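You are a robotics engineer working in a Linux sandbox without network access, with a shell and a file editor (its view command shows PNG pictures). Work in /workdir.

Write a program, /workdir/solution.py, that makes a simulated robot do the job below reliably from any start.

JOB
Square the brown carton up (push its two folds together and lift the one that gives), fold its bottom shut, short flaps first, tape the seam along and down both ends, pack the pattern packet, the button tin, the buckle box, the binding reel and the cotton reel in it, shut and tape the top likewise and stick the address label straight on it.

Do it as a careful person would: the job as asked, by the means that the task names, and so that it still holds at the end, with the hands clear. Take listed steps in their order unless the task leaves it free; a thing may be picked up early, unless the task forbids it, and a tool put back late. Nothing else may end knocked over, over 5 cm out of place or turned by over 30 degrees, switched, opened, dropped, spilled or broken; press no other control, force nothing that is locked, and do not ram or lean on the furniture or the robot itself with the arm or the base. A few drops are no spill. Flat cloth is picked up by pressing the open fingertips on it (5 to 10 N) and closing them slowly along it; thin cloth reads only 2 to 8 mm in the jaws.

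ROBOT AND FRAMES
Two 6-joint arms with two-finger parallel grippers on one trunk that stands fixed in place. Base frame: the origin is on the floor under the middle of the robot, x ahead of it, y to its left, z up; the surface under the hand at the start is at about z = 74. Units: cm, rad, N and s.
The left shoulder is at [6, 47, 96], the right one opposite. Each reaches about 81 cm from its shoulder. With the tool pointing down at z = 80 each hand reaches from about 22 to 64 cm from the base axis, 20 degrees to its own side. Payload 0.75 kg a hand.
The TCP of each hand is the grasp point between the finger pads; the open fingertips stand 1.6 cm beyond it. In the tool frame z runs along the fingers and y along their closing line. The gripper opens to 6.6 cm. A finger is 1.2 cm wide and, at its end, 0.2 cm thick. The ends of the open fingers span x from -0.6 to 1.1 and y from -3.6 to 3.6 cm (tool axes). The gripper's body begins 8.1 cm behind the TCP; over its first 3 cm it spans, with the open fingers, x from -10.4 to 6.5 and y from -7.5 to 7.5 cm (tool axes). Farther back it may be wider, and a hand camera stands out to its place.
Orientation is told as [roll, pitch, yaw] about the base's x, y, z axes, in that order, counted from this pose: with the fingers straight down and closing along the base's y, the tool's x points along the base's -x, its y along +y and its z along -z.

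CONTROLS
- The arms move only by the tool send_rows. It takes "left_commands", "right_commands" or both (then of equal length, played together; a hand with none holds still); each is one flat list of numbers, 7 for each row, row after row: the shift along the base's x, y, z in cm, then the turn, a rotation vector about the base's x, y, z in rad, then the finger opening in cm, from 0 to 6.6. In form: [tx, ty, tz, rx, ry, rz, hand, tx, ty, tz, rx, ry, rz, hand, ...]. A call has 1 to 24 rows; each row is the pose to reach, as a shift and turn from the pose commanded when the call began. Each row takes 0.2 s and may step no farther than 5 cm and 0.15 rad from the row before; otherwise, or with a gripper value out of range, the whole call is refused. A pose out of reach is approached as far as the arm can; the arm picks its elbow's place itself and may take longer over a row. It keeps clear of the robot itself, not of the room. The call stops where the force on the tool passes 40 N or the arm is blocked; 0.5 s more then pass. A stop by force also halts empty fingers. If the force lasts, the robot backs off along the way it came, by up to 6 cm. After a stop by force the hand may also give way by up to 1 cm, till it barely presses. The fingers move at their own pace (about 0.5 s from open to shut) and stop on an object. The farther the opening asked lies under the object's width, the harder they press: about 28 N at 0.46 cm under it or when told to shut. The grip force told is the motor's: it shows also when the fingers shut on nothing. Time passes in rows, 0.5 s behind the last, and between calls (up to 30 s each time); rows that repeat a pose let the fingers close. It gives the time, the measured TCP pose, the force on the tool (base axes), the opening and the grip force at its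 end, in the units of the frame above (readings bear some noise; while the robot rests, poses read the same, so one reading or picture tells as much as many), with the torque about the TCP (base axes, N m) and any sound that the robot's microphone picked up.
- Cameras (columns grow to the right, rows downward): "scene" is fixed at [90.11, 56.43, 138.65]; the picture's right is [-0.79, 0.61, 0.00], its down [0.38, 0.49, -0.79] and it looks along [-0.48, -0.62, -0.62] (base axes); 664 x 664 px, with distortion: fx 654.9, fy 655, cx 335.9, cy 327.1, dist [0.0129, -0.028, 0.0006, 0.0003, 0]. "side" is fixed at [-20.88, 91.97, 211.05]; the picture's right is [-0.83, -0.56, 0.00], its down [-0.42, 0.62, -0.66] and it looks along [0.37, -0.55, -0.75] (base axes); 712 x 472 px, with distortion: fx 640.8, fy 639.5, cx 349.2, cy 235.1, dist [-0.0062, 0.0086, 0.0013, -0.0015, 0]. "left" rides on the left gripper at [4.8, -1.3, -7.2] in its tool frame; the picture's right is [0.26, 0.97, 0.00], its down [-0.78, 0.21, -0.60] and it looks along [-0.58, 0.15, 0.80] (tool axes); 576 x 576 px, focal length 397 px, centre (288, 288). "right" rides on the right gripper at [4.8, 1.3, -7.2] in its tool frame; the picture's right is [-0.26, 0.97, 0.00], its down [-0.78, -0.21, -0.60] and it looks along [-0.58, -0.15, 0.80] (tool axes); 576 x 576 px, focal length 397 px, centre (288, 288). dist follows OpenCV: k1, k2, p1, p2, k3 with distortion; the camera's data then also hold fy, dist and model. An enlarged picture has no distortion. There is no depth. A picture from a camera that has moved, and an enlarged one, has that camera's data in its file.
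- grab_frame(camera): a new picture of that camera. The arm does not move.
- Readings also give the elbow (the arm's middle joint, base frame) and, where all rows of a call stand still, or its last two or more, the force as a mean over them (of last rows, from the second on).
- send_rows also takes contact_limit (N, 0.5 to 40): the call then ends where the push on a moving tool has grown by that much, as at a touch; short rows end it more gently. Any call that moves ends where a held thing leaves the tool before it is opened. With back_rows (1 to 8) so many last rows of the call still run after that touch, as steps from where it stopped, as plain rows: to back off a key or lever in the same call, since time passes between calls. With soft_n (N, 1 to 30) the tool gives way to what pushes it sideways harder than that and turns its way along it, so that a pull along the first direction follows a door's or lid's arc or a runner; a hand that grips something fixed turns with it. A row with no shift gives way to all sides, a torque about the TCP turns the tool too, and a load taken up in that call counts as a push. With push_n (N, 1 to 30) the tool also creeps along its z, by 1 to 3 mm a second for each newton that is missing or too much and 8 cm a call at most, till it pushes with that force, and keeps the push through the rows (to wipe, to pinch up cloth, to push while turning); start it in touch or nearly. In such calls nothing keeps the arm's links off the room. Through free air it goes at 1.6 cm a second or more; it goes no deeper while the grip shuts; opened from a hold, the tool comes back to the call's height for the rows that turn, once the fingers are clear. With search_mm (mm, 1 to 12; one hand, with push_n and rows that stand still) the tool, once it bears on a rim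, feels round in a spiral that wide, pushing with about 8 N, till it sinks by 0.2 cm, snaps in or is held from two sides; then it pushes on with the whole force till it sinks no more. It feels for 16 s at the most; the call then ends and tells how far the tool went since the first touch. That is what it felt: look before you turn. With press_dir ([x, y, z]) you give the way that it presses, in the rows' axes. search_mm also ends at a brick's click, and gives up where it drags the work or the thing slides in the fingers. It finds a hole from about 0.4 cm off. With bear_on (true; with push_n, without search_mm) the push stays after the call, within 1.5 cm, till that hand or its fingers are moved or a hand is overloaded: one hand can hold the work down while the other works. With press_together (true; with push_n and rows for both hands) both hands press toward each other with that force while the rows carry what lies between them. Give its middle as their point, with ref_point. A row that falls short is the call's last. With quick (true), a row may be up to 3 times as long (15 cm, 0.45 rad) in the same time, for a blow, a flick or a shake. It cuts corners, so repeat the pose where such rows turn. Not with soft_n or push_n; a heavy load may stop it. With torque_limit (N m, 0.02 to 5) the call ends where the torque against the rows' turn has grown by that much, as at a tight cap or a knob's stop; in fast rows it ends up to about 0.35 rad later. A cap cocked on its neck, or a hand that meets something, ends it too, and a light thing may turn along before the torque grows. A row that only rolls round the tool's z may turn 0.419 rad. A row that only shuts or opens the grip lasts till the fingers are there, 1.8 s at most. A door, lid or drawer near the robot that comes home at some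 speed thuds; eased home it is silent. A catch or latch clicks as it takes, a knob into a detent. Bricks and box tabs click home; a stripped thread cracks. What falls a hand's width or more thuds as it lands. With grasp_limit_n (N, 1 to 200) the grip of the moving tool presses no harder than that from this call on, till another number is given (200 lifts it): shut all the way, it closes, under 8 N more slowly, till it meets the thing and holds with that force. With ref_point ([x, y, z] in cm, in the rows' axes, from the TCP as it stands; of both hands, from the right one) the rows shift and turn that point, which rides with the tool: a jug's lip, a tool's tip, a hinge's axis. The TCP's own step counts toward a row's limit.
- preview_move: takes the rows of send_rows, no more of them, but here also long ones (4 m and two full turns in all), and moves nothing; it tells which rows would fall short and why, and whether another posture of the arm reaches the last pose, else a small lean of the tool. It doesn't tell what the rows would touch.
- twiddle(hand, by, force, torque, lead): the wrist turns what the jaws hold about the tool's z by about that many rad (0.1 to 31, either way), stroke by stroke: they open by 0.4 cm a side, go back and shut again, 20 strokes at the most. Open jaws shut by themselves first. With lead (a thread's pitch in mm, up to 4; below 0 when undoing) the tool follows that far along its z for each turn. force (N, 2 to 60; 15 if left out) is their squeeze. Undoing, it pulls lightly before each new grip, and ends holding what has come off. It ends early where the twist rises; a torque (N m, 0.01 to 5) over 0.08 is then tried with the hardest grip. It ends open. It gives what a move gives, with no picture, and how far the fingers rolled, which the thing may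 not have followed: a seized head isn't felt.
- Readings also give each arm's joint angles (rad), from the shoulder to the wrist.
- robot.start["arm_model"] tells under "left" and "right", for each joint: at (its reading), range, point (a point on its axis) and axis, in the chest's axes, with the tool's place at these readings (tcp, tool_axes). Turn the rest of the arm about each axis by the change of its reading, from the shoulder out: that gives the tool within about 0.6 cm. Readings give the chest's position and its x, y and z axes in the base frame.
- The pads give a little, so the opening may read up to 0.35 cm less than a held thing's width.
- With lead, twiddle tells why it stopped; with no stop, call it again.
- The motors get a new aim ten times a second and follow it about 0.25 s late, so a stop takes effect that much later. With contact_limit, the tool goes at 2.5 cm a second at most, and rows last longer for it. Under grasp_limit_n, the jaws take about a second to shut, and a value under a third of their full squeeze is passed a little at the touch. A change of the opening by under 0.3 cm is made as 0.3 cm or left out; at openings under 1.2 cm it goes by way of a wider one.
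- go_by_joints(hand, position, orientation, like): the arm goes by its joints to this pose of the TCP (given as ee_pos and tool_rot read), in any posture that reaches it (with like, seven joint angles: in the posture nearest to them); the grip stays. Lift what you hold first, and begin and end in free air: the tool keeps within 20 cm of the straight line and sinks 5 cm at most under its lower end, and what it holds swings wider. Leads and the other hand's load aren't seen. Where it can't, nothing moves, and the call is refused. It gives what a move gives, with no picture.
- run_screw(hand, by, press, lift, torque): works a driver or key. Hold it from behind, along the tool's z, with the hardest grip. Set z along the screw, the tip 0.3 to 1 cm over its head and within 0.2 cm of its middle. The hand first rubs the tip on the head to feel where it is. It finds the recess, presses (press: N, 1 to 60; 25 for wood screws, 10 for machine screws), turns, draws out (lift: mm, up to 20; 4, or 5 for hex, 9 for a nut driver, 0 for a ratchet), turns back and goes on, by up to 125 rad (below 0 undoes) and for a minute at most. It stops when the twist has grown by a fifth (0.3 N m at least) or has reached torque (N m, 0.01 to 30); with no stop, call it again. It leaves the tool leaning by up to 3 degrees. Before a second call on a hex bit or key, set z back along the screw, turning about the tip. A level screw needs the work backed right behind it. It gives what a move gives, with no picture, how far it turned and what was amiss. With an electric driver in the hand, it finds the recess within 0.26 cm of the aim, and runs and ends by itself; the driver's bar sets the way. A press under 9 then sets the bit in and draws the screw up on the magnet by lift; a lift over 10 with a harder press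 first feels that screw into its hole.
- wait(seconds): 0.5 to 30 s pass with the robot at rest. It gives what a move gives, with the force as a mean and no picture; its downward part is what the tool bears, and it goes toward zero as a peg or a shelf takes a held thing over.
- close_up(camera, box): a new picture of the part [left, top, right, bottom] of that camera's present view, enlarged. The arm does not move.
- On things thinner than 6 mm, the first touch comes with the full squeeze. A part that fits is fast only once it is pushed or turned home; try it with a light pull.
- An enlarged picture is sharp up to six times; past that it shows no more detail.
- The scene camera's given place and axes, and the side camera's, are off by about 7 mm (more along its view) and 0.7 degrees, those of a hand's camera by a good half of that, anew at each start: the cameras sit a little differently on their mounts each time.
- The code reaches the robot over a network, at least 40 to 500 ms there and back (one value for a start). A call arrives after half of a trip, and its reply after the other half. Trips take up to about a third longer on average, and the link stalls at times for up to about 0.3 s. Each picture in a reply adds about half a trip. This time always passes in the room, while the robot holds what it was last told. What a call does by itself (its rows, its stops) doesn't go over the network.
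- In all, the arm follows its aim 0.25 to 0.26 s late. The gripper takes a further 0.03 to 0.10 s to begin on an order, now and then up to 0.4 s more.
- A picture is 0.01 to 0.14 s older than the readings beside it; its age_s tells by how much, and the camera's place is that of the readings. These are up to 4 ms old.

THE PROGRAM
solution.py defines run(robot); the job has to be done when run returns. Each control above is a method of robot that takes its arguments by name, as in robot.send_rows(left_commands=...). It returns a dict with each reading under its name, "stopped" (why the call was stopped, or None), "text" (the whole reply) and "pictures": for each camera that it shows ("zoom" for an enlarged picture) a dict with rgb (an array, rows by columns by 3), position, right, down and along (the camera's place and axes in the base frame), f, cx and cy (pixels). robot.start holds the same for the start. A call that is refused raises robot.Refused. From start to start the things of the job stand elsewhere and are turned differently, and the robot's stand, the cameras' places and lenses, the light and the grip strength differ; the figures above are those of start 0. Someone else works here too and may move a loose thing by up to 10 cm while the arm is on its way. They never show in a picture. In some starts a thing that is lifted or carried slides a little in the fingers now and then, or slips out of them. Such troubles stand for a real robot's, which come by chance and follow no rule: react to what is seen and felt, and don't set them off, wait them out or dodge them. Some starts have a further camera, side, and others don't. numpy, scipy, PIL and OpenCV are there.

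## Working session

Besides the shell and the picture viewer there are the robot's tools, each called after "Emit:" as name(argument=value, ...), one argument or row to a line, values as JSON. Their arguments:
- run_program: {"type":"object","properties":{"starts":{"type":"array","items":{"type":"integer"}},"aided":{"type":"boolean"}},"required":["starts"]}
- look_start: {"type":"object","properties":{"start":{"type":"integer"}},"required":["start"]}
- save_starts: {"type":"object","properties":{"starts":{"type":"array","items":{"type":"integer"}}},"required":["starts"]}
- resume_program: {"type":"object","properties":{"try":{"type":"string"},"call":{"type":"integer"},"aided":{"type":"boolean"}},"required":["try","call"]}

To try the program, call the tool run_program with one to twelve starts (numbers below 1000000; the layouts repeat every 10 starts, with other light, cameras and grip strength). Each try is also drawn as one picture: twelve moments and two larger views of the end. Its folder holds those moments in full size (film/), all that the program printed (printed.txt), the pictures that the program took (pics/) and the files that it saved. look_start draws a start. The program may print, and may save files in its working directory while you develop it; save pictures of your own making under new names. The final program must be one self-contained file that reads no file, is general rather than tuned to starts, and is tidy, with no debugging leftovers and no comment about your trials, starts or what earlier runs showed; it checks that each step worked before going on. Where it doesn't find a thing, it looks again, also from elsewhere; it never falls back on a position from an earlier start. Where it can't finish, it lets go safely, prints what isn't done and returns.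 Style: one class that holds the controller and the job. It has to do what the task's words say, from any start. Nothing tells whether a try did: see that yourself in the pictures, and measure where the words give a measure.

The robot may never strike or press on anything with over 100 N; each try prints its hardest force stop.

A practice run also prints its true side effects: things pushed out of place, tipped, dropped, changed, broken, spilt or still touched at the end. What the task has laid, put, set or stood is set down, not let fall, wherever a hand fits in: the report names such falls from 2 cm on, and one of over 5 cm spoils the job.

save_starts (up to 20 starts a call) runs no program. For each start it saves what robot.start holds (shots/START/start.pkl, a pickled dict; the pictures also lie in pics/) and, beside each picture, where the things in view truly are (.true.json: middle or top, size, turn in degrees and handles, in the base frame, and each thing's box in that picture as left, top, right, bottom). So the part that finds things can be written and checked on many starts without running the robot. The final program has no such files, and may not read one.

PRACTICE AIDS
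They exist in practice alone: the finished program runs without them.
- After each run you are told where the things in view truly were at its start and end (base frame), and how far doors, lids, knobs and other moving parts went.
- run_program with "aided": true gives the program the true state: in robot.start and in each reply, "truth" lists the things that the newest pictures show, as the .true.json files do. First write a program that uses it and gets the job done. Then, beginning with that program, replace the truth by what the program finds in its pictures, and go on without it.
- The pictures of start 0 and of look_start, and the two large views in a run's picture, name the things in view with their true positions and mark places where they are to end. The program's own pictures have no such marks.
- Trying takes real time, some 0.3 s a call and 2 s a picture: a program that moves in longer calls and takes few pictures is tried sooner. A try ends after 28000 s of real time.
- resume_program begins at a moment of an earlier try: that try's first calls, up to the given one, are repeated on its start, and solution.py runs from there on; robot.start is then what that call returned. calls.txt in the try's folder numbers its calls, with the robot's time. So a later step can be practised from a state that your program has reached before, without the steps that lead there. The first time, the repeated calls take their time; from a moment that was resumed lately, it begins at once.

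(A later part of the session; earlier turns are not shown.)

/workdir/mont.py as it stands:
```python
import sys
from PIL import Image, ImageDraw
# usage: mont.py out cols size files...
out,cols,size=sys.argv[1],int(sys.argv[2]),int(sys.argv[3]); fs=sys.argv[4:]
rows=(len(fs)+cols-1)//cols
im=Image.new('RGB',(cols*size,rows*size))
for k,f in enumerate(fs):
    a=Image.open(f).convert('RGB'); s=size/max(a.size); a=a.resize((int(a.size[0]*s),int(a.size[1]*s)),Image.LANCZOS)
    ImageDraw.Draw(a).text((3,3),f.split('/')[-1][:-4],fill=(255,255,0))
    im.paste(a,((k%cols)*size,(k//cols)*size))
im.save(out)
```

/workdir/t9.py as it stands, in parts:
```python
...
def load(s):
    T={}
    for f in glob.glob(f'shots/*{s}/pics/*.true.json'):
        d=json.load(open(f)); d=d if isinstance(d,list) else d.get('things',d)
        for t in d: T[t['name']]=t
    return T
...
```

```bash
cd /workdir && cat src/00_head.py src/10_motion.py
```

```text
"""Square a flat carton, tape its bottom, pack it, tape its top and label it, with two arms."""
import cv2
import numpy as np
from scipy.optimize import least_squares
from scipy.spatial.transform import Rotation

HANDS = ("left", "right")
UP = np.array([0.0, 0.0, 1.0])
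TABLE = 74.0

# Arm: shoulder places, link lengths (cm), joint ranges (rad) and joint stiffness (N m / rad).
SHOULDER = {"left": np.array([6.0, 47.0, 96.0]), "right": np.array([6.0, -47.0, 96.0])}
MIRROR = {"left": -1.0, "right": 1.0}
UPPER_ARM, FOREARM, HAND, ELBOW_OFFSET = 30.594, 30.0, 19.97, np.arctan2(6, 30)
JOINT_RANGE = np.array([[-3.054, 3.054], [-1.815, 1.2217], [0.035, 3.1067],
                        [-3.054, 3.054], [-1.8326, 2.199], [-3.054, 3.054]])
STIFFNESS = np.array([76.0, 150.0, 230.0, 65.0, 100.0, 15.0])
# Droop of each joint (mrad) for a cm of lever of elbow, wrist, hand and hand camera, and its friction (mrad, share of droop).
WEIGHT = np.array([[0, 0, 0, 0], [0.172, 0.349, 0.37, -0.09], [0, 0.283, 0, 0],
                   [0, 0, 0.97, -0.04], [0, 0, 0.72, -0.19], [0, 0, 0, 0.48]])
FRICTION = np.array([[4.8, 2.1, 2.0, 3.2, 2.6, 6.3], [0, 0.53, 0.88, 0.07, 0.11, 0]])
TIP, EDGE, OPEN, SPREAD = 1.6, 0.6, 6.6, 5.0

# Points that outline a hand, in tool axes from the TCP.
OUTLINE = np.array([(x, side * y, z) for side in (-1, 1) for x, y, z in [
    (0, 3.6, 1.6), (0, 0.5, 1.6), (1.8, 4.5, -3), (-1.8, 4.5, -3), (2.8, 7.5, -8.1), (-2.8, 7.5, -8.1), (2.8, 7.5, -12),
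    (-2.8, 7.5, -12), (6.5, 2.3, -6.5), (6.5, 2.3, -9), (-7, 2.2, -9), (-10.4, 2.2, -10), (-10.4, 2.2, -14),
    (3.5, 3.5, -16), (-3.5, 3.5, -16), (3.5, 3.5, -23), (-3.5, 3.5, -23)]])

# Carton, between its creases.
LONG, WIDE, HIGH, FLAP, CARD = 22.0, 15.0, 10.0, 7.5, 0.35

# Tape gun, in its own axes: x from handle to roller, z along the roller.
ROLLER, ROLLER_RADIUS, HANDLE = np.array([14.25, -5.0, 0.0]), 1.15, np.array([-5.2, -1.7, 0.0])
GUN_OUTLINE = np.array([(x, y, z) for z in (-2.9, 2.9) for x, y in [(15.4, -6.2), (15.4, -2.5), (8, 5), (3.7, 6.3), (-2, 3), (-15.3, -1.7)]])


def vec(*values):
    return np.array(values, float)


def unit(v):
    return np.asarray(v, float) / np.linalg.norm(v)


def sind(a):
    return np.sin(np.radians(a))


def cosd(a):
    return np.cos(np.radians(a))


def heading(a):
    """The level unit vector at an azimuth in degrees."""
    return vec(cosd(a), sind(a), 0)


def azimuth(v):
    return np.degrees(np.arctan2(v[1], v[0]))


def rotation(rotvec):
    return Rotation.from_rotvec(rotvec).as_matrix()


def turn(axis, degrees):
    return rotation(unit(axis) * np.radians(degrees))


def rotvec(R):
    return Rotation.from_matrix(R).as_rotvec()


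def tool_axes(z, y):
    """Tool axes with the fingers along z and their closing line as near to y as it gets."""
    z = unit(z)
    y = unit(y - z * (y @ z))
    return np.column_stack([np.cross(y, z), y, z])


def about_y(a):
    c, s = np.cos(a), np.sin(a)
    return np.array([[c, 0, s], [0, 1, 0], [-s, 0, c]])


def about_z(a):
    c, s = np.cos(a), np.sin(a)
    return np.array([[c, -s, 0], [s, c, 0], [0, 0, 1]])


def forward(hand, q):
    """The TCP's place and axes at the six joint angles q."""
    m = MIRROR[hand]
    waist = about_z(m * q[0])
    fore = waist @ about_y(q[1] + q[2])
    R = fore @ about_z(m * q[3]) @ about_y(q[4]) @ about_z(m * q[5])
    upper = waist @ about_y(q[1] + ELBOW_OFFSET)
    return SHOULDER[hand] + upper[:, 2] * UPPER_ARM + fore[:, 2] * FOREARM + R[:, 2] * HAND, R


def stretch(hand, p, R):
    """How far the wrist is from the shoulder with the tool at this pose."""
    return np.linalg.norm(p - R[:, 2] * HAND - SHOULDER[hand])


def postures(hand, p, R):
    """The two sets of joint angles that reach a pose, or come nearest to it."""
    m = MIRROR[hand]
    w = p - R[:, 2] * HAND - SHOULDER[hand]
    waist = np.arctan2(w[1], w[0])
    bend = np.arccos(np.clip((w @ w - UPPER_ARM ** 2 - FOREARM ** 2) / (2 * UPPER_ARM * FOREARM), -1, 0.995))
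    lift = np.arctan2(np.hypot(w[0], w[1]), w[2]) - np.arctan2(FOREARM * np.sin(bend), UPPER_ARM + FOREARM * np.cos(bend))
    M = (about_z(waist) @ about_y(lift + bend)).T @ R
    roll, pitch, spin = np.arctan2(M[1, 2], M[0, 2]), np.arccos(np.clip(M[2, 2], -1, 1)), np.arctan2(M[2, 1], -M[2, 0])
    arm = [m * waist, lift - ELBOW_OFFSET, bend + ELBOW_OFFSET]
    return (vec(*arm, m * roll, pitch, m * spin),
            vec(*arm, m * (roll - np.copysign(np.pi, roll)), -pitch, m * (spin - np.copysign(np.pi, spin))))


def room(q):
    """The least distance of a joint from the end of its range."""
    return min((q - JOINT_RANGE[:, 0]).min(), (JOINT_RANGE[:, 1] - q).min())


def nearest_posture(hand, p, R, near):
    return min(postures(hand, p, R), key=lambda q: np.abs(q - near).sum())


def yielding(hand, q):
    """The joints' droop under the arm's own weight, and their give for a force and a torque (N, N cm) at the TCP, in rad."""
    def marks(q):
        p, R = forward(hand, q)
        spin = R @ axes.T
        return vec(*p, spin[2, 1], spin[0, 2], spin[1, 0],
                   UPPER_ARM * np.cos(q[1] + ELBOW_OFFSET), p[2] - R[2, 2] * HAND, R[2, 2] * 10, R[2, 0] * 10)

    axes = forward(hand, q)[1]
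    slopes = (np.array([marks(q + 1e-5 * e) for e in np.eye(6)]) - marks(q)) / 1e-5
    return -(slopes[:, 6:] * WEIGHT).sum(axis=1) / 1000, slopes[:, :6] / STIFFNESS[:, None] / 100


def wrench(force, lever=np.zeros(3)):
    """A force that acts at `lever` from the TCP, with its torque."""
    return vec(*force, *np.cross(lever, force))


def at_tip(point, R, edge=0.0, side=0.0):
    """The TCP pose that puts the fingertips' middle at a point, or a spot beside it along the tool's x and y."""
    return point - R @ vec(edge, side, TIP), R


class Trouble(Exception):
    """A step did not work and could not be mended."""


class Packer:
    """The controller and the job."""

    def __init__(self, robot):
        self.robot = robot
        self.reply = robot.start
        self.sent, self.aim, self.planned, self.push, self.load = {}, {}, {}, {}, {}
        self.slip = {h: np.zeros(6) for h in HANDS}
        for h in HANDS:
            self.adopt(h, anew=True)
        self.gap = {h: OPEN for h in HANDS}
        self.blocks = {"stand": (vec(0, 0, 0), heading(0), 18, 70, 84)}

    # ---------------------------------------------------------------- moving the arms

    def pose(self, hand):
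        axes = Rotation.from_euler("xyz", self.reply[hand + "_tool_rot"]).as_matrix() @ np.diag([-1.0, 1.0, -1.0])
        return vec(*self.reply[hand + "_ee_pos"]), axes

    def joints(self, hand):
        return np.delete(vec(*self.reply[hand + "_joint angles"]), 2)

    def tips(self, hand, edge=0.0, side=0.0):
        p, R = self.pose(hand)
        return p + R @ vec(edge, side, TIP)

    def adopt(self, hand, anew=False):
        """Take the measured pose as the aim, so that the next move starts free of strain."""
        q = self.planned[hand] = self.joints(hand)
        self.aim[hand], self.push[hand] = forward(hand, q), np.zeros(6)
        if anew:
            self.sent[hand] = forward(hand, q - 0.87 * yielding(hand, q)[0])

    def order(self, hand, q, force):
        """The pose to ask for so that the soft joints come to rest at q and exert the force."""
        droop, give = yielding(hand, q)
        lead = give @ force - droop
        self.slip[hand] = np.clip(self.slip[hand] + (q - self.planned[hand]) / 0.002, -1, 1)
        self.planned[hand] = q
        lead += 0.9 * self.slip[hand] * (FRICTION[0] / 1000 + FRICTION[1] * np.abs(lead))
        return forward(hand, np.clip(q + lead, JOINT_RANGE[:, 0] + 0.01, JOINT_RANGE[:, 1] - 0.01))

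    @staticmethod
    def between(starts, ends, step, angle):
        """Poses on straight lines from each hand's start to its end, as many as the longest way needs."""
        swings = {h: rotvec(ends[h][1] @ starts[h][1].T) for h in ends}
        count = int(np.ceil(max(1, *(max(np.linalg.norm(ends[h][0] - starts[h][0]) / step, np.linalg.norm(swings[h]) / angle)
                                     for h in ends))))
        return [(f, {h: (starts[h][0] + (ends[h][0] - starts[h][0]) * f, rotation(swings[h] * f) @ starts[h][1]) for h in ends})
                for f in np.arange(1, count + 1) / count]

    def send(self, rows, **options):
        """Play rows of (place, axes, opening) for each hand; False if the robot stopped on the way."""
        for first in range(0, len(rows), 24):
            part = rows[first:first + 24]
            commands = {h + "_commands": [float(x) for p, R, gap in (row[h] for row in part)
                                          for x in (*(p - self.sent[h][0]), *rotvec(R @ self.sent[h][1].T), gap)] for h in part[0]}
            self.reply = self.robot.send_rows(**commands, **options)
            for h, (p, R, gap) in part[-1].items():
                self.sent[h], self.gap[h] = (p, R), gap
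                if self.reply["stopped"]:
                    self.adopt(h, anew=True)
            if self.reply["stopped"]:
                return False
        return True

    def drive(self, plans, step=4.0, **options):
        """Pass through waypoints of (joint angles, opening, force) in straight lines."""
        rows, last = [], dict(self.sent)
        for points in zip(*plans.values()):
            points = dict(zip(plans, points))
            goals = {h: forward(h, points[h][0]) for h in plans}
            begin = dict(self.planned)
            for f, poses in self.between(self.aim, goals, step, 0.135):
                orders = {h: self.order(h, nearest_posture(h, *poses[h], begin[h] + (q - begin[h]) * f),
                                        self.push[h] + (force - self.push[h]) * f) for h, (q, gap, force) in points.items()}
                rows += [{h: (*row[h], points[h][1]) for h in plans} for _, row in self.between(last, orders, 4.95, 0.148)]
                last = orders
            for h in plans:
                self.aim[h], self.push[h] = goals[h], points[h][2]
        return self.send(rows, **options)

    def waypoint(self, hand, near, p=None, R=None, gap=None, force=None):
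        p = self.aim[hand][0] if p is None else p
        R = self.aim[hand][1] if R is None else R
        return (nearest_posture(hand, p, R, near), self.gap[hand] if gap is None else gap,
                np.zeros(6) if force is None else np.pad(force, (0, 6 - len(force))))

    def follow(self, step=4.0, options=None, **paths):
        """Move one or both hands in straight lines through lists of (place, axes[, opening[, force]])."""
        plans = {}
        for h, path in paths.items():
            plans[h], near = [], self.planned[h]
            for goal in path:
                plans[h].append(self.waypoint(h, near, *goal))
                near = plans[h][-1][0]
        return self.drive(plans, step, **(options or {}))

    def move(self, step=4.0, options=None, **goals):
        return self.follow(step, options, **{h: [goal] for h, goal in goals.items()})

    def shifted(self, hand, by, gap=None):
        return self.aim[hand][0] + by, self.aim[hand][1], gap

    def headroom(self, hand, p, R, margin=2.0):
        """How far a hand at this pose has to rise to be clear of the table and of what stands on it."""
        points = p + np.vstack([OUTLINE, *self.load.get(hand, ())]) @ R.T
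        need = TABLE + margin - points[:, 2].min()
        for centre, way, half_length, half_width, top in self.blocks.values():
            d = points - centre
            over = (np.abs(d @ way) < half_length + margin) & (np.abs(d @ np.cross(UP, way)) < half_width + margin)
            if over.any():
                need = max(need, top + margin - points[over, 2].min())
        return max(need, 0.0)

    def swing(self, **goals):
        """Go to poses along straight lines of the joints, rising over what is in the way."""
        plans, parts = {}, np.linspace(0, 1, 41)
        for h, (p, R, *rest) in goals.items():
            q0, q1 = self.planned[h], postures(h, p, R)[0]
            line = [q0 + (q1 - q0) * f for f in parts]
            poses = [forward(h, q) for q in line]
            need = np.array([self.headroom(h, *pose) for pose in poses])
            rise = np.maximum((need - 25 * np.abs(parts[:, None] - parts)).max(axis=1), 0)
            path = [q0] + [nearest_posture(h, pose[0] + UP * dz, pose[1], q) for q, pose, dz in zip(line, poses, rise)] + [q1]
            poses = [forward(h, q) for q in path]
            rows = [max(np.linalg.norm(b[0] - a[0]) / 4.2, np.linalg.norm(rotvec(b[1] @ a[1].T)) / 0.128, 1e-6)
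                    for a, b in zip(poses, poses[1:])]
            plans[h] = (np.array(path), np.cumsum([0] + rows), rest[0] if rest and rest[0] is not None else self.gap[h])
        count = int(np.ceil(max(rows[-1] for _, rows, _ in plans.values())))
        return self.drive({h: [(vec(*(np.interp(f * rows[-1], rows, joint) for joint in path.T)), gap, np.zeros(6))
                               for f in np.arange(1, count + 1) / count] for h, (path, rows, gap) in plans.items()}, 4.9)

    def settle(self, *hands, within=0.25):
        """Correct what the free hands are still off their aims."""
        off = {h: self.aim[h][0] - self.pose(h)[0] for h in hands}
        late = [h for h in hands if np.linalg.norm(off[h]) > within]
        for h in late:
            self.sent[h] = (self.sent[h][0] - off[h] * np.interp(np.linalg.norm(off[h]), [0.4, 1.2], [0.7, 1]), self.sent[h][1])
        if late:
            self.drive({h: [(self.planned[h], self.gap[h], self.push[h])] for h in late})

    def grip(self, hand, gap, **options):
        return self.drive({hand: [(self.planned[hand], gap, self.push[hand])]}, **options)

    def land(self, **goals):
        """Lower the fingertips to rest lightly on the table at these poses."""
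        self.move(0.8, **{h: (p - UP * 0.45, R) for h, (p, R) in goals.items()})
        for h in goals:
            self.adopt(h)

    def bear(self, hand, force):
        """Press down on what lies under the fingertips, and go on doing so until the hand is moved."""
        self.send([{hand: (*self.sent[hand], self.gap[hand])}] * 6, push_n=force, press_dir=[0, 0, -1], bear_on=True)
```

```bash
cd /workdir && cat src/30_square.py src/40_turn.py
```

```text
    # ---------------------------------------------------------------- squaring the carton

    @staticmethod
    def leaning(inward, lean, cube_inward=True):
        """Tool axes: fingers down, their tips leaning toward `inward`, closing across that direction."""
        z = inward * sind(lean) - UP * cosd(lean)
        return tool_axes(z, np.cross(inward, UP) * (1 if cube_inward else -1))

    def drag(self, fold, left, by):
        """Slide the flat carton to the left, or to the right, with the fingertips of one hand on top of it."""
        hand, way = ("right", left) if by > 0 else ("left", -left)
        R = self.leaning(way, 15)
        spot = fold - left * (20 if by > 0 else 12) + UP * 1.0
        self.swing(**{hand: (*at_tip(spot + UP * 6, R, -EDGE), OPEN)})
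        self.move(1.5, **{hand: at_tip(spot + UP * 0.3, R, -EDGE)})
        force = way * 3 - UP * 6
        self.follow(1.0, **{hand: [(*at_tip(spot, R, -EDGE), OPEN, -UP * 6), (*at_tip(spot + left * by, R, -EDGE), OPEN, force)]})
        self.move(**{hand: at_tip(spot + left * by + UP * 7, R, -EDGE)})

    def both(self, holds, step=4.0):
        return self.follow(step, left=[h[0] for h in holds], right=[h[1] for h in holds])

    def square_up(self, fold, left, over=139):
        """Push the folds together and lift the right one. `fold` is the left one's middle, `left` points to it from the other."""
        stop, lifter = self.leaning(-left, 22), self.leaning(left, 16)
        near, far = fold + left * 2.0, fold - left * (LONG + WIDE + 2.4)
        self.swing(left=(*at_tip(near + UP * 9, stop, -EDGE), SPREAD), right=(*at_tip(far + UP * 9, lifter, -EDGE), SPREAD))
        self.move(left=at_tip(near + UP * 2, stop, -EDGE), right=at_tip(far + UP * 2, lifter, -EDGE))
        self.settle(*HANDS)
        self.land(left=at_tip(near, stop, -EDGE), right=at_tip(far, lifter, -EDGE))
        self.move(right=self.shifted("right", UP * 0.35 + left * 0.6), left=self.shifted("left", UP * 0.05))
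        apart = (self.tips("left", EDGE) - self.tips("right", EDGE)) @ left
        self.move(0.6, right=self.shifted("right", left * (apart - LONG - WIDE + 1.0)))
        near, far = self.tips("left", EDGE), self.tips("right", EDGE)

        def hold(angle, tilt, force):
            """Both hands with the carton opened by `angle` and its left corner raised by `tilt` about the edge on the table."""
            moved = -left * np.interp(angle, [40, 90], [0, 8]) - UP * np.interp(angle, [40, 90], [0, 0.6])
            a = near + moved + LONG * (left * (cosd(tilt) - 1) + UP * sind(tilt))
            b = far + moved + WIDE * (left * (1 - cosd(angle - tilt)) + UP * (sind(angle - tilt) - sind(2)))
            along = unit(b - a) * force
            return ((*at_tip(a, self.leaning(-left, max(22, angle - tilt - 37)), EDGE), SPREAD, along - UP * 2 * (angle < 15)),
                    (*at_tip(b, self.leaning(left, np.interp(angle, [2, 8, 90, 150], [16, 23, 30, 40])), EDGE), SPREAD, -along))

        self.both([hold(a, 0, f) for a, f in [(2, 8), (3, 14), (5, 16), (8, 18), (11, 20), (14, 21), (17, 21)]], 1.5)
        self.note("lifted")
        self.both([hold(a, 0, np.interp(a, [17, 38], [20, 5])) for a in range(20, 42, 3)])
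        self.both([hold(a, (a - 42) * 0.66, 3) for a in range(46, 96, 5)])
        self.both([hold(a, (a - 42) * 0.66, 3) for a in np.linspace(96, over, 13)])
        self.both([hold(a, t, 0) for a, t in zip(np.linspace(over, 92, 12), np.linspace((over - 42) * 0.66, 22, 12))])
        p, R = self.aim["right"]
        self.both([(hold(92, t, 0)[0], (p - left * out + UP * out / 2, R)) for t, out in ((20, 2), (17, 5), (14, 8))])
        self.follow(1.0, left=[self.shifted("left", left * 3), self.shifted("left", left * 5 + UP * 3)])
        self.note("free", fold - left * 22 + UP * 8)

    def stand_up(self, centre, along, angle, place, yaw):
        """Pinch the upper bottom flap of the lying tube and raise it until the tube stands on its top flaps."""
        axis = np.cross(along, UP)
        hinge = centre + (UP * sind(angle) - along * cosd(angle)) * WIDE / 2 + UP * CARD / 2 - axis * HIGH / 2
        lever = UP * (WIDE + CARD) - axis * (HIGH + FLAP)

        def pinch(hinge, R, gap, back=0.0):
            z = R @ (axis * cosd(20) - along * sind(20))
            return hinge - R @ axis * 5.0 - z * back, tool_axes(z, R @ UP), gap

        self.blocks["carton"] = (centre, along, 13.5, 12.6, TABLE + 15.5)
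        R = turn(along, 20)
        self.swing(left=pinch(hinge - UP * 0.8, R, OPEN, 7), right=(vec(34, -26, 104), self.endwise("right", -heading(yaw), 28), 0))
        self.move(2, left=pinch(hinge - UP * 0.8, R, OPEN))
        self.follow(left=[pinch(hinge + UP * dz, R, gap) for dz, gap in ((0, 5), (1, 3), (2, 0), (3, 0))])
        self.note("pinched", centre)
        path = []
        for f in np.linspace(0, 1, 15):
            R = turn(UP, (yaw - azimuth(along)) * f) @ turn(along, 20 + 70 * f)
            spot = hinge + (place + heading(yaw - 90) * WIDE / 2 - hinge) * f
            spot[2] = TABLE + (R @ lever)[2] + np.interp(f, [0, 0.8, 1], [2.5, 2.5, 1.6])
            path.append(pinch(spot, R, 0))
        self.follow(left=path)
        self.note("up", place + UP * 14)
        self.blocks["carton"] = (place, heading(yaw), 12.5, 8, TABLE + HIGH + 2 * FLAP)

    # ---------------------------------------------------------------- flaps

    @staticmethod
    def endwise(hand, out, lean, aside=0.0):
        """Tool axes: closing line along `out`, the hand leaning back toward `out` and by `aside` toward its camera."""
        camera = np.cross(out, UP) * MIRROR[hand]
        return tool_axes(-UP - out * np.tan(np.radians(lean)) - camera * np.tan(np.radians(aside)), -out * MIRROR[hand])

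    def anchor(self, hand, hinge, along, approach=0.0):
        """Pinch the upright flap that stands on `hinge`."""
        own = -along * MIRROR[hand]
        z = -UP * cosd(25) - own * sind(25)
        R = tool_axes(z, np.cross(own, UP))
        spot = hinge + UP * 4.8 + own * 1.5
        if approach:
            self.swing(**{hand: (spot + UP * approach, R, OPEN)})
        else:
            self.grip(hand, 3)
        self.move(2, **{hand: (spot, R)})
        self.grip(hand, 0)

    def fold_short(self, hand, corner, out, start, over):
        """Fold in the short flap whose hinge has its middle at `corner`, starting next to the corner that is held."""
        side = np.cross(UP, out) * MIRROR[hand]

        def push(angle, clear=0.0, force=4.0):
            along, normal = UP * cosd(angle) - out * sind(angle), out * cosd(angle) + UP * sind(angle)
            R = self.endwise(hand, out, 28, np.interp(angle, [35, 90], [-12, 8]))
            spot = corner + side * np.interp(angle, [35, 80], [start, 1.5]) + along * np.interp(angle, [30, 90], [6.2, 5.5])
            return (*at_tip(spot + normal * (CARD + clear), R), 0, -normal * force)

        self.swing(**{hand: push(0, 5, 0)[:3]})
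        self.move(**{hand: push(0, 3, 0)})
        self.settle(hand)
        self.follow(1.5, **{hand: [push(0, 0, 0)] + [push(a) for a in (0, 10, 20, 30)]})
        self.note("30", corner)
        self.follow(1.5, **{hand: [push(a) for a in range(40, 91, 10)]})
        self.note("90", corner)
        self.follow(1.5, **{hand: [push(a, 0, 6) for a in np.linspace(100, over, 6)]})
        self.note("over", corner)
        self.follow(2, **{hand: [push(a, 0, 0) for a in (120, 100, 80, 60)] + [push(60, 9, 0)]})
        self.note("let", corner)

    def on_flap(self, hinge, out, angle, R, radius, clear=0.0, gap=0.0, force=0.0):
        """Fingertips on the outer face of a flap that is folded in by `angle`."""
        along, normal = UP * cosd(angle) - out * sind(angle), out * cosd(angle) + UP * sind(angle)
        return (*at_tip(hinge + along * radius + normal * (CARD + clear), R), gap, -normal * force)

    def fold_long(self, rim, along):
        """Hold the short flaps flat and fold the long ones over them; the left hand stays on those, a finger on each."""
        across = np.cross(along, UP)
        hinge = rim + across * (WIDE + CARD) / 2 + along * 7.5
        seam = along

        def astride(angle, radius, gap, down=0.0, out=0.0):
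            roll = turn(seam, -angle)
            R = roll @ tool_axes(-seam * sind(48) - UP * cosd(48), np.cross(seam, UP))
            return (*at_tip(hinge + seam * out + roll @ UP * radius, R), gap, -UP * down)

        def press(height, force=0.0):
            R = tool_axes(along * sind(34) - UP * cosd(34), -across)
            return (*at_tip(rim - along * 6.5 - across * 2.5 + UP * height, R), 0, -UP * force)

        def near(angle, clear=0.0, force=0.0):
            R = turn(along, -10) @ tool_axes(along * sind(33) - UP * cosd(33), -across)
            return self.on_flap(rim - across * WIDE / 2 + along * 0.5, -across, angle, R, np.interp(angle, [50, 90], [6, 5.3]), clear, force=force)

        def far(angle, clear=0.0, force=0.0):
            R = tool_axes(-along * sind(40) - UP * cosd(40), across)
            return self.on_flap(rim + across * WIDE / 2 + along * 6, across, angle, R, np.interp(angle, [50, 90], [6, 5.3]), clear, force=force)

        self.swing(right=press(8)[:3], left=astride(0, 7, OPEN, 0, 7)[:3])
        self.move(2, right=press(4), left=astride(0, 4, OPEN))
        self.follow(1.2, right=[press(4), press(3), press(-0.3, 5)], left=[astride(0, 4, 3.2), astride(0, 3, 3.2), astride(0, 0, 3.2, 6)])
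        self.follow(1.5, left=[astride(a, a / 27, 3.2, 6) for a in (11, 22, 33)] + [astride(33, 1.6, gap, 4) for gap in (1.5, 0, 0)]
                    + [astride(a, 1.6, 0, 4) for a in (41, 49)])
        self.note("49", rim, 18)
        self.follow(right=[press(3), press(8.5)])
        rim, along = self.rim(rim, along)
        across = np.cross(along, UP)
        p, R, gap, _ = near(0, 3)
        self.follow(right=[(p + UP * 3, R, gap), (p, R), near(0)])
        more = 0.0
        for angles in ((0, 10, 20), (30, 40, 50), (62, 76, 90)):
            forces = [np.interp(a, [0, 15, 90], [3, 6, 10]) + more for a in angles]
            self.follow(1.2, right=[near(a, 0, f) for a, f in zip(angles, forces)],
                        left=[(*astride(49, 1.6, 0)[:3], -UP * 4 - across * f * cosd(a)) for a, f in zip(angles, forces)])
            more = np.clip(more + 1.5 * (self.pose("left")[0] - self.aim["left"][0] + self.aim["right"][0] - self.pose("right")[0]) @ across, 0, 6)
            self.note(f"near {more:.1f}", rim, 18)
        self.follow(1.5, left=[astride(46, 2, 0), astride(33, 2, 0), astride(33, 2.5, 2), astride(30, 5, 2, 0, 7)])
        self.note("off", rim, 18)
        p, R, gap, _ = far(10, 3)
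        self.follow(left=[(p + along * 7 + UP * 2, R, 0), (p, R)])
        angles = (15, 30, 45, 60, 75, 90)
        forces = np.interp(angles, [15, 45, 90], [1, 5, 11])
        self.follow(1.2, left=[far(a, 0, f) for a, f in zip(angles, forces)],
                    right=[(*near(90)[:3], -UP * 14 + across * f * cosd(a) / 2) for a, f in zip(angles, forces)])
        self.note("far90", rim, 18)
        p, R, _, force = far(90, 0, 11)
        tip = p + R[:, 2] * TIP
        self.follow(1.0, left=[(*at_tip(tip, turn(along, roll) @ R, 0, gap / 2), gap, force * more)
                               for roll, gap, more in ((14, 0, 1), (14, 1.5, 1), (14, 3, 1), (14, 4.6, 1), (7, 4.6, 1.1), (0, 4.6, 1.3))])
        self.move(right=self.shifted("right", UP * 6 - along * 6 - across * 6))
        self.note("held", rim, 18)
```

```bash
cd /workdir && cat old/50_tape_full.py src/90_dev.py; cat exp.py; cat mk.sh lg.sh lastz.sh
```

```text
    # ---------------------------------------------------------------- taping

    @staticmethod
    def gun_grasp(tilt):
        return tool_axes(vec(sind(tilt), 0, -cosd(tilt)), vec(0, -1, 0))

    def take_gun(self, centre, yaw):
        G = turn(UP, yaw)
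        spot, R = centre + G @ HANDLE, G @ self.gun_grasp(45)
        self.swing(right=(spot + UP * 10, R, OPEN))
        self.move(2, right=(spot + UP * 3, R))
        self.settle("right")
        self.move(1.5, right=(spot, R))
        self.grip("right", 0)
        self.follow(1.5, right=[(spot + UP * 3, R, 0, UP * 4), (spot + UP * 14, R, 0, UP * 4)])
        self.grasp = self.gun_grasp(50)
        self.load["right"] = [(GUN_OUTLINE - HANDLE) @ self.grasp]

    def gun_at(self, roller, way, lean, force=np.zeros(3)):
        """The right hand's pose with the roller at a place, travelling along `way`, the handle leaning ahead by `lean`."""
        x, z = -UP * cosd(lean) - way * sind(lean), np.cross(UP, way)
        G = np.column_stack([x, np.cross(z, x), z])
        return roller + G @ (HANDLE - ROLLER), G @ self.grasp, 0, wrench(force, G @ (ROLLER - HANDLE)) + wrench(UP * 4, G @ (vec(3, 0, 0) - HANDLE))

    def roller(self, pose):
        return pose[0] + pose[1] @ self.grasp.T @ (ROLLER - HANDLE)

    def tape(self, top, way):
        """Roll the tape up the right end, along the seam and down the left end of the shut face whose middle is `top`."""
        across, half, miss = np.cross(way, UP), LONG / 2 + CARD, np.zeros(3)

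        def on(a, z, facing, lean, force=0.0, clear=0.0):
            normal = UP * cosd(facing) + way * sind(facing)
            return self.gun_at(top + way * a + UP * z + normal * (ROLLER_RADIUS + clear) + miss, way, lean, -normal * force)

        def roll(normal, *stops):
            self.follow(1.0, right=[on(*stop) for stop in stops])
            off = self.roller(self.pose("right")) - self.roller(self.aim["right"])
            if not DRY: miss[:] += normal * np.clip(off @ normal, -1.2, 1.2)
            assert DRY or np.linalg.norm(off) < 3.5 and np.abs(miss).max() < 3
            self.rolled(top, way, miss)

        self.swing(right=on(-half, 2, -90, -10, 0, 3)[:3])
        self.move(right=on(-half, 2, -90, -10, 0, 2))
        self.settle("right")
        self.rolled(top, way, miss, "left")
        self.bear("left", 20)
        roll(-way, (-half, -5.5, -90, -10, 0, 2), (-half, -5.5, -90, -10, 5))
        roll(-way, (-half, -4, -90, -10, 5))
        roll(0 * UP, (-half, -1, -90, -10, 5), (-half, 1, -90, -10, 2), (-half, 2.5, -90, -8, 0), (1.2 - half, 0, 0, 0, 0, 1.3))
        roll(UP, (1.2 - half, 0, 0, 0, 0), (1.2 - half, 0, 0, 0, 8))
        roll(UP, (-7, 0, 0, 8, 9))
        roll(UP, (-3, 0, 0, 10, 9))
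        self.move(left=self.shifted("left", UP * 6))
        self.settle("left")
        spot, R = top + across * 6 + way * 4, self.leaning(-across, 32)
        self.follow(left=[(*at_tip(spot + UP * 5, R), OPEN), at_tip(spot + UP * 0.8, R)])
        self.bear("left", 20)
        roll(UP, (3, 0, 0, 30, 9))
        roll(UP, (half - 2.5, 0, 0, 50, 9))
        for beyond in (2.2, 3.4, 4.6):
            roll(0 * UP, (half + beyond, 0, 0, 55, 8))
            if self.roller(self.pose("right"))[2] < top[2] + miss[2] - 0.3:
                break
        miss += way * (beyond - 1.2 - miss @ way / 2)
        roll(way, (half, -2, 90, 55, 0, 1), (half, -2, 90, 55, 5))
        roll(way, (half, -3, 90, 55, 5))
        roll(way, (half, -5.5, 90, 55, 5))
        roll(0 * UP, (half, -5.5, 90, 40, 4))
        roll(0 * UP, (half, -5.5, 90, 25, 2))
        roll(0 * UP, (half, -5.5, 90, 25, 0, 4), (half, 3, 90, 25, 0, 5))
        roll(0 * UP, (half - 6, 8, 90, 25, 0, 2))
# ======== development aids
import pickle, glob, copy
DRY=False
np.set_printoptions(precision=1,suppress=True,linewidth=200)
_log=open('log.txt','w')
def log(*a):
    _log.write(' '.join(f'{x:.2f}' if isinstance(x,float) else str(x) for x in a)+'\n'); _log.flush()
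def _short(n): return n.replace('brown carton','').replace(' flap','').replace('bottom','B').replace('top','T').replace(' ','')
def angles(tr):
    T={_short(t['name']):t for t in tr if t['name'].startswith('brown')}; out=''
    for n in ('rightwall','leftwall','backwall'):
        if n in T: out+=f"th={T[n]['now'] if n!='backwall' else 180-T[n]['now']:.0f}"; break
    for e in 'BT': out+=' '+e+'['+' '.join(f"{n[0]}{T[n+e]['now']:.0f}" for n in ('front','back','left','right') if n+e in T)+']'
    if '' in T: t=T['']; out+=f" C={t['centre']} y{t['yaw']:.0f} t{t['tilt']}"
    return out
def _proj(pic,P):
    P=np.asarray(P,float)-pic['position']; return pic['cx']+pic['f']*(P@pic['right'])/(P@pic['along']),pic['cy']+pic['f']*(P@pic['down'])/(P@pic['along'])
def which(robot):
    key=robot.start['pictures']['scene']['rgb'][::16,::16].astype(int)
    for f in glob.glob('/workdir/keys/*.npy'):
        if np.abs(np.load(f)-key).mean()<0.01: return int(f.split('/')[-1][:-4])
def shot(s,P,half=24,cam='scene'):
    if cam not in s.__dict__.setdefault('_fixed',{}): s._fixed[cam]=s.robot.start.get('pictures',{}).get(cam) or s.robot.grab_frame(camera=cam)['pictures'][cam]
    pic=s._fixed[cam]; u,v=_proj(pic,P); r=half*pic['f']/np.linalg.norm(np.asarray(P)-pic['position'])
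    H,W=pic['rgb'].shape[:2]; r=min(r,H/2-1); u=np.clip(u,r,W-r); v=np.clip(v,r,H-r)
    r=s.robot.close_up(camera=cam,box=[int(b) for b in (u-r,v-r,u+r,v+r)]); s.reply=dict(s.reply,truth=r.get('truth',[]))
def note(s,tag,P=None,half=24,hands=HANDS):
    if P is not None: shot(s,vec(P[0],P[1],max(P[2],82)),half)
    if DRY: return
    o=f"{tag} t{s.reply['time']:.0f}"
    for h in hands:
        p=s.pose(h)[0]; o+=f" {h[0]}{p} e{p-s.aim[h][0]} F{np.round(s.reply[h+'_wrist_force']).astype(int)}"
    log(o,angles(s.reply.get('truth',[])),(s.reply['stopped'] or '')[:40])
Packer.note=note; Packer.shot=shot
def truth(s): return {t['name']:t for t in s.reply.get('truth',[])}
REC=[]; _send=Packer.send
def send(s,rows,**kw):
    ok=_send(s,rows,**kw); r=s.reply; rows={h:[x[h] for x in rows] for h in rows[0]}
    REC.append(({k:v for k,v in r.items() if k not in ('pictures','text')},rows,dict(s.planned),kw,copy.deepcopy({k:v for k,v in s.__dict__.items() if k not in ('robot','reply','_fixed')}))); pickle.dump(REC,open('rec.pkl','wb'))
    odd=[k[:60]+':'+str(v)[:60] for k,v in r.items() if ('reach' in k or 'heard' in k or 'clear' in k or 'short' in k) and v and 'chest' not in k]
    if not ok or odd: log('  !!',(r['stopped'] or '')[:90],*odd)
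    return ok
Packer.send=send
def flat_truth(s):
    T=truth(s); t=T.get('brown carton left wall') or T['brown carton back wall']; w=-vec(*t['axis']); left=np.cross(UP,w)
    fold=vec(*t['centre'])+left*(7.5 if 'left' in t['name'] else 26); fold[2]=TABLE
    return fold,left
def box_truth(s):
    """centre, a (toward the carton's left wall), t (toward its top), theta"""
    T=truth(s)
    for n in ('left','right','back'):
        w=T.get('brown carton %s wall'%n)
        if not w: continue
        c=vec(*w['centre']); k=unit(vec(*w['axis'])); d=unit(vec(*w['pivot'])-c); th=w['now']
        if n=='left': t=-k; d=turn(t,-1.3)@d; a=turn(t,th-180)@d; return c-a*11.18,a,t,th
        if n=='right': t=-k; d=turn(t,-1.3)@-d; a=turn(t,th-180)@d; return c+a*11.18,a,t,th
        t=-k; th=180-th; a=turn(t,-0.9)@-d; return c-turn(t,180-th)@a*7.68,a,t,th
def look(s,P=(42,4,86)):
    shot(s,vec(*P),26); return box_truth(s)
def resumed(robot,run,call):
    """state of `run` after its call number `call`"""
    t=[float(l.split()[1]) for l in open(f'/workdir/runs/{run}/calls.txt') if l.split()[0]==str(call)][0]
    s=Packer(robot); r,rows,pl,kw,st=[x for x in pickle.load(open(f'/workdir/runs/{run}/rec.pkl','rb')) if x[0]['time']<=t+0.06][-1]
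    s.__dict__.update(st)
    if 'bias' in s.__dict__:
        for h,b in s.__dict__.pop('bias').items(): s.sent[h]=(s.sent[h][0]-b,s.sent[h][1]); s.push[h]=np.pad(s.push[h],(0,6-len(s.push[h])))
    if DRY: robot.c=dict(s.sent); robot.q=dict(s.planned); robot.r.update(r); s.reply=dict(robot.r)
    return s
def standing(s,dry=None):
    """middle of the rim, a, n (toward the back), theta"""
    if DRY: c,a,th=dry[0]+UP*12.6,heading(dry[1]),87
    else: c,a,t,th=box_truth(s)
    a=unit(a*vec(1,1,0)); c=vec(c[0],c[1],91.7); return c,a,np.cross(a,UP),th
def gl(s):
    t=truth(s).get('red tape gun'); log('   gun',t and (t['centre'],t['yaw'],t['tilt'],t['handles']),[n for n in truth(s) if 'tape' in n])
def heard(s): return [l for l in s.reply['text'].split('\n') if 'hear' in l]
def camera_pose(hand,target,frm,up=UP):
    """TCP pose that puts the hand camera at frm looking at target"""
    m=MIRROR[hand]; C=np.column_stack([vec(-0.26*m,0.97,0),vec(-0.78,-0.21*m,-0.6),vec(-0.58,-0.15*m,0.8)]); U,_,V=np.linalg.svd(C); C=U@V
    a=unit(target-frm); r=unit(np.cross(up,a)); W=np.column_stack([r,np.cross(a,r),a]); R=W@C.T
    return frm-R@vec(4.8,1.3*m,-7.2),R
def rolled(s,top,way,miss,cam=None):
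    r=s.roller(s.pose('right')); d=r-top; ac=np.cross(way,UP)
    if cam and not DRY: s.robot.grab_frame(camera=cam)
    if not DRY: shot(s,top+way*np.clip(d@way,-8,8),14)
    log('  roller',vec(d@way,d@ac,d[2]),'miss',vec(miss@way,miss@ac,miss[2]),'F',vec(*s.reply['right_wrist_force']).round(),angles(s.reply.get('truth',[])))
Packer.rolled=rolled
def flaps(s,end='bottom'): return {n.split()[2]:t['now'] for n,t in truth(s).items() if end+' flap' in n}
def rim(s,c,a):
    if DRY: return c,a
    shot(s,c,18); c,a=standing(s)[:2]; log('rim',c,azimuth(a)); return c,a
Packer.rim=rim
def run(robot):
    s=resumed(robot,'050_start15',115)
    s.note('r',vec(39,-5,88)); c,a=vec(37.6,-7.5,91.7),heading(152.45)
    s.tape(c+UP*0.25,a)
    s.move(left=s.shifted('left',UP*6)); s.settle('left')
    s.swing(left=(*camera_pose('left',c+a*11-UP*3,c+a*24+UP*10+np.cross(a,UP)*6),OPEN))
    if not DRY: s.robot.grab_frame(camera='left'); shot(s,c,18)
#!/bin/bash
cd /workdir; cat src/[0-9]*.py exp.py > solution.py; python3 -c "import solution"
#!/bin/bash
# logs of the newest run
n=$(ls runs | tail -1 | cut -d_ -f1); for d in runs/${n}_*; do echo "# $d"; sed 's/  */ /g; s/\[ /[/g; s/ \]/]/g' $d/log.txt; grep -A8 Traceback $d/printed.txt; done
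#!/bin/bash
# lastz.sh count cols size [run]
d=${4:-$(ls -d runs/* | tail -1)}; python3 mont.py v/m.png $2 $3 $(ls $d/pics/*.png | grep -v _scene | tail -$1)
```

```bash
cd /workdir
ls runs | tail -5; tail -5 runs/051_start15/calls.txt; ls runs/051_start15 runs/051_start15/film shots/15 shots/15/pics; cat dry.py; cat reach.py
```

```text
047_start15
048_start15
049_start15
050_start15
051_start15
134 184.5 s send_rows
135 185.3 s send_rows
136 189.9 s send_rows
137 190.0 s grab_frame
138 190.2 s close_up
runs/051_start15:
calls.txt
film
film.png
log.txt
pics
printed.txt
rec.pkl
solution.py

runs/051_start15/film:
00_128s.png
01_136s.png
02_136s.png
03_145s.png
04_157s.png
05_166s.png
06_166s.png
07_166s.png
08_175s.png
09_184s.png
10_184s.png
11_190s.png

shots/15:
pics
start.pkl

shots/15/pics:
000_left.json
000_left.png
000_left.true.json
000_right.json
000_right.png
000_right.true.json
000_scene.json
000_scene.png
000_scene.true.json
000_side.json
000_side.png
000_side.true.json
import solution,fake,sys
solution.DRY=True
for S in [int(a) for a in sys.argv[1:] if a!='v'] or range(10):
    print('start',S); f=fake.Fake(S,solution,'v' in sys.argv)
    try: solution.run(f)
    except KeyError as e: print('KeyError',e)
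    print('  calls',f.n,'time',round(f.t))
from solution import *
def margins(hand,poses,branch=0):
    q=postures(hand,*poses[0][:2])[branch]; Q=[];W=[]
    for P in poses:
        q0=q; q=nearest_posture(hand,P[0],P[1],q); Q.append(q); W.append(stretch(hand,P[0],P[1]))
    Q=np.array(Q); return max(W),min(room(q) for q in Q),np.abs(Q[:,4]).min(),(np.abs(np.diff(Q,axis=0)).max() if len(Q)>1 else 0)
def ok(m): return min((59-m[0])/10,m[1]-0.12,m[2]-0.33,0.6-m[3])
def best(hand,poses): return max((margins(hand,poses,b) for b in (0,1)),key=ok)
class S(Packer):
    def __init__(s): s.grasp=s.gun_grasp(50)
s=S()
```

View /workdir/shots/15/pics/000_scene.png

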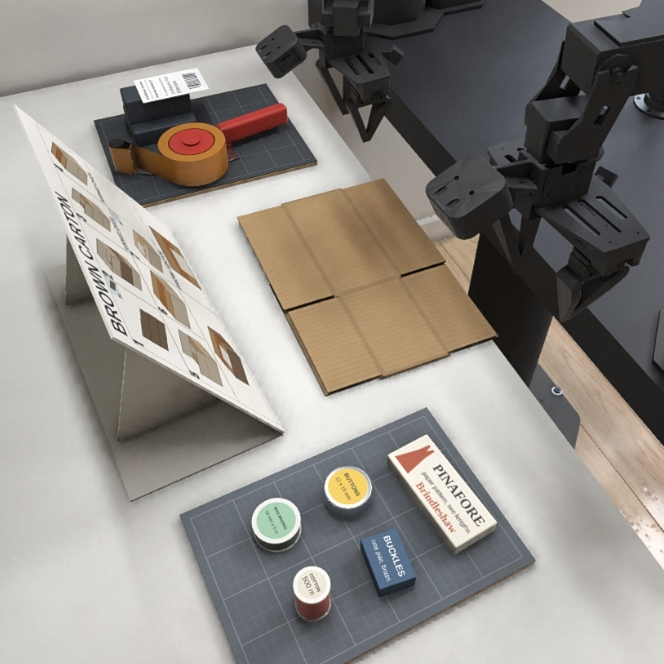

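```bash
cd /workdir && python3 mont.py v/m.png 2 600 runs/051_start15/film/11_190s.png $(ls runs/051_start15/pics/*.png | tail -1); cat fake.py; cat runs/051_start15/log.txt | tail -3; python3 - <<'EOF'
import json
for t in json.load(open('shots/15/pics/000_scene.true.json')): print({k:v for k,v in t.items() if k not in('box',)})
EOF
```

```text
# kinematic stand-in for the robot: reports reach, joint margins and wrist singularity for each call
import numpy as np, pickle, json, glob, sys
from scipy.spatial.transform import Rotation
class Fake:
    class Refused(Exception): pass
    def __init__(s,S,mod,verbose=False,start=None):
        s.m=mod; s.v=verbose; s.start=start or pickle.load(open(f'/workdir/shots/{S}/start.pkl','rb')); s.r=dict(s.start); s.n=0; s.t=0
        T={}
        for f in glob.glob(f'/workdir/shots/{S}/pics/*.true.json'):
            for t in json.load(open(f))['things']: T[t['name']]=t
        s.start['truth']=s.r['truth']=list(T.values())
        s.q={h:np.delete(np.array(s.r[h+'_joint angles']),2) for h in mod.HANDS}; s.c={h:mod.forward(h,s.q[h]) for h in s.q}; s.trace=[]
    def send_rows(s,**k):
        m=s.m; s.n+=1; bad=''; n=0; tr={}
        for h in m.HANDS:
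            if h+'_commands' not in k: continue
            rows=np.array(k[h+'_commands']).reshape(-1,7); n=len(rows); p0,R0=s.c[h]; W=[];Q=[];J=[]; pp,RR=p0,R0; tr[h]=[]
            for r in rows:
                p,R=p0+r[:3],m.rotation(r[3:6])@R0
                assert np.linalg.norm(p-pp)<5 and np.linalg.norm(m.rotvec(R@RR.T))<0.15; pp,RR=p,R
                q=m.nearest_posture(h,p,R,s.q[h]); J.append(np.abs(q-s.q[h]).max()); s.q[h]=q; W.append(m.stretch(h,p,R)); Q.append(q); tr[h].append((p,R,r[6]))
            s.c[h]=(p,R); Q=np.array(Q); rm=min(m.room(q) for q in Q); sg=np.abs(Q[:,4]).min()
            if s.v or max(W)>59.3 or rm<0.05 or sg<0.3 or max(J)>0.3: bad+=f' {h[0]}: w{max(W):.1f} room{rm:.2f} q4 {sg:.2f} jump{max(J):.2f} q={np.round(q,2).tolist()}'
            s.r[h+'_ee_pos']=list(p); s.r[h+'_tool_rot']=list(Rotation.from_matrix(R@np.diag([-1.,1,-1])).as_euler('xyz')); s.r[h+'_joint angles']=list(np.insert(q,2,0)); s.r[h+'_finger_gap']=r[6]
        s.trace.append(tr); s.t+=n*0.2+0.8; s.r['time']=s.t; s.r['stopped']=None; s.r['text']=''
        if bad:
            f=sys._getframe()
            while f.f_code.co_name in('send_rows','send','drive','follow','move','swing','settle','grip'): f=f.f_back
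            print(f'  call {s.n} {f.f_code.co_name}:{f.f_lineno}',bad)
        return dict(s.r)
    def close_up(s,**k): return dict(s.r)
    def grab_frame(s,**k): return dict(s.r,pictures=s.start['pictures'])
    def wait(s,**k): return dict(s.r)
  roller [16.7  0.1  2.2] miss [-0.7 -0.  -0.5] F [  1. -10. -10.] th=89 B[f90 b90 l90 r90] T[b-3] C=[34.4, -14.7, 86.6] y-27 t90
  !!  heard:snap
  roller [7.7 0.1 7.6] miss [-0.7 -0.  -0.5] F [ -1.   1. -10.] th=89 B[f90 b90 l90 r90] T[b-3] C=[34.4, -14.7, 86.6] y-27 t90Traceback (most recent call last):
  File "<stdin>", line 2, in <module>
AttributeError: 'str' object has no attribute 'items'
```

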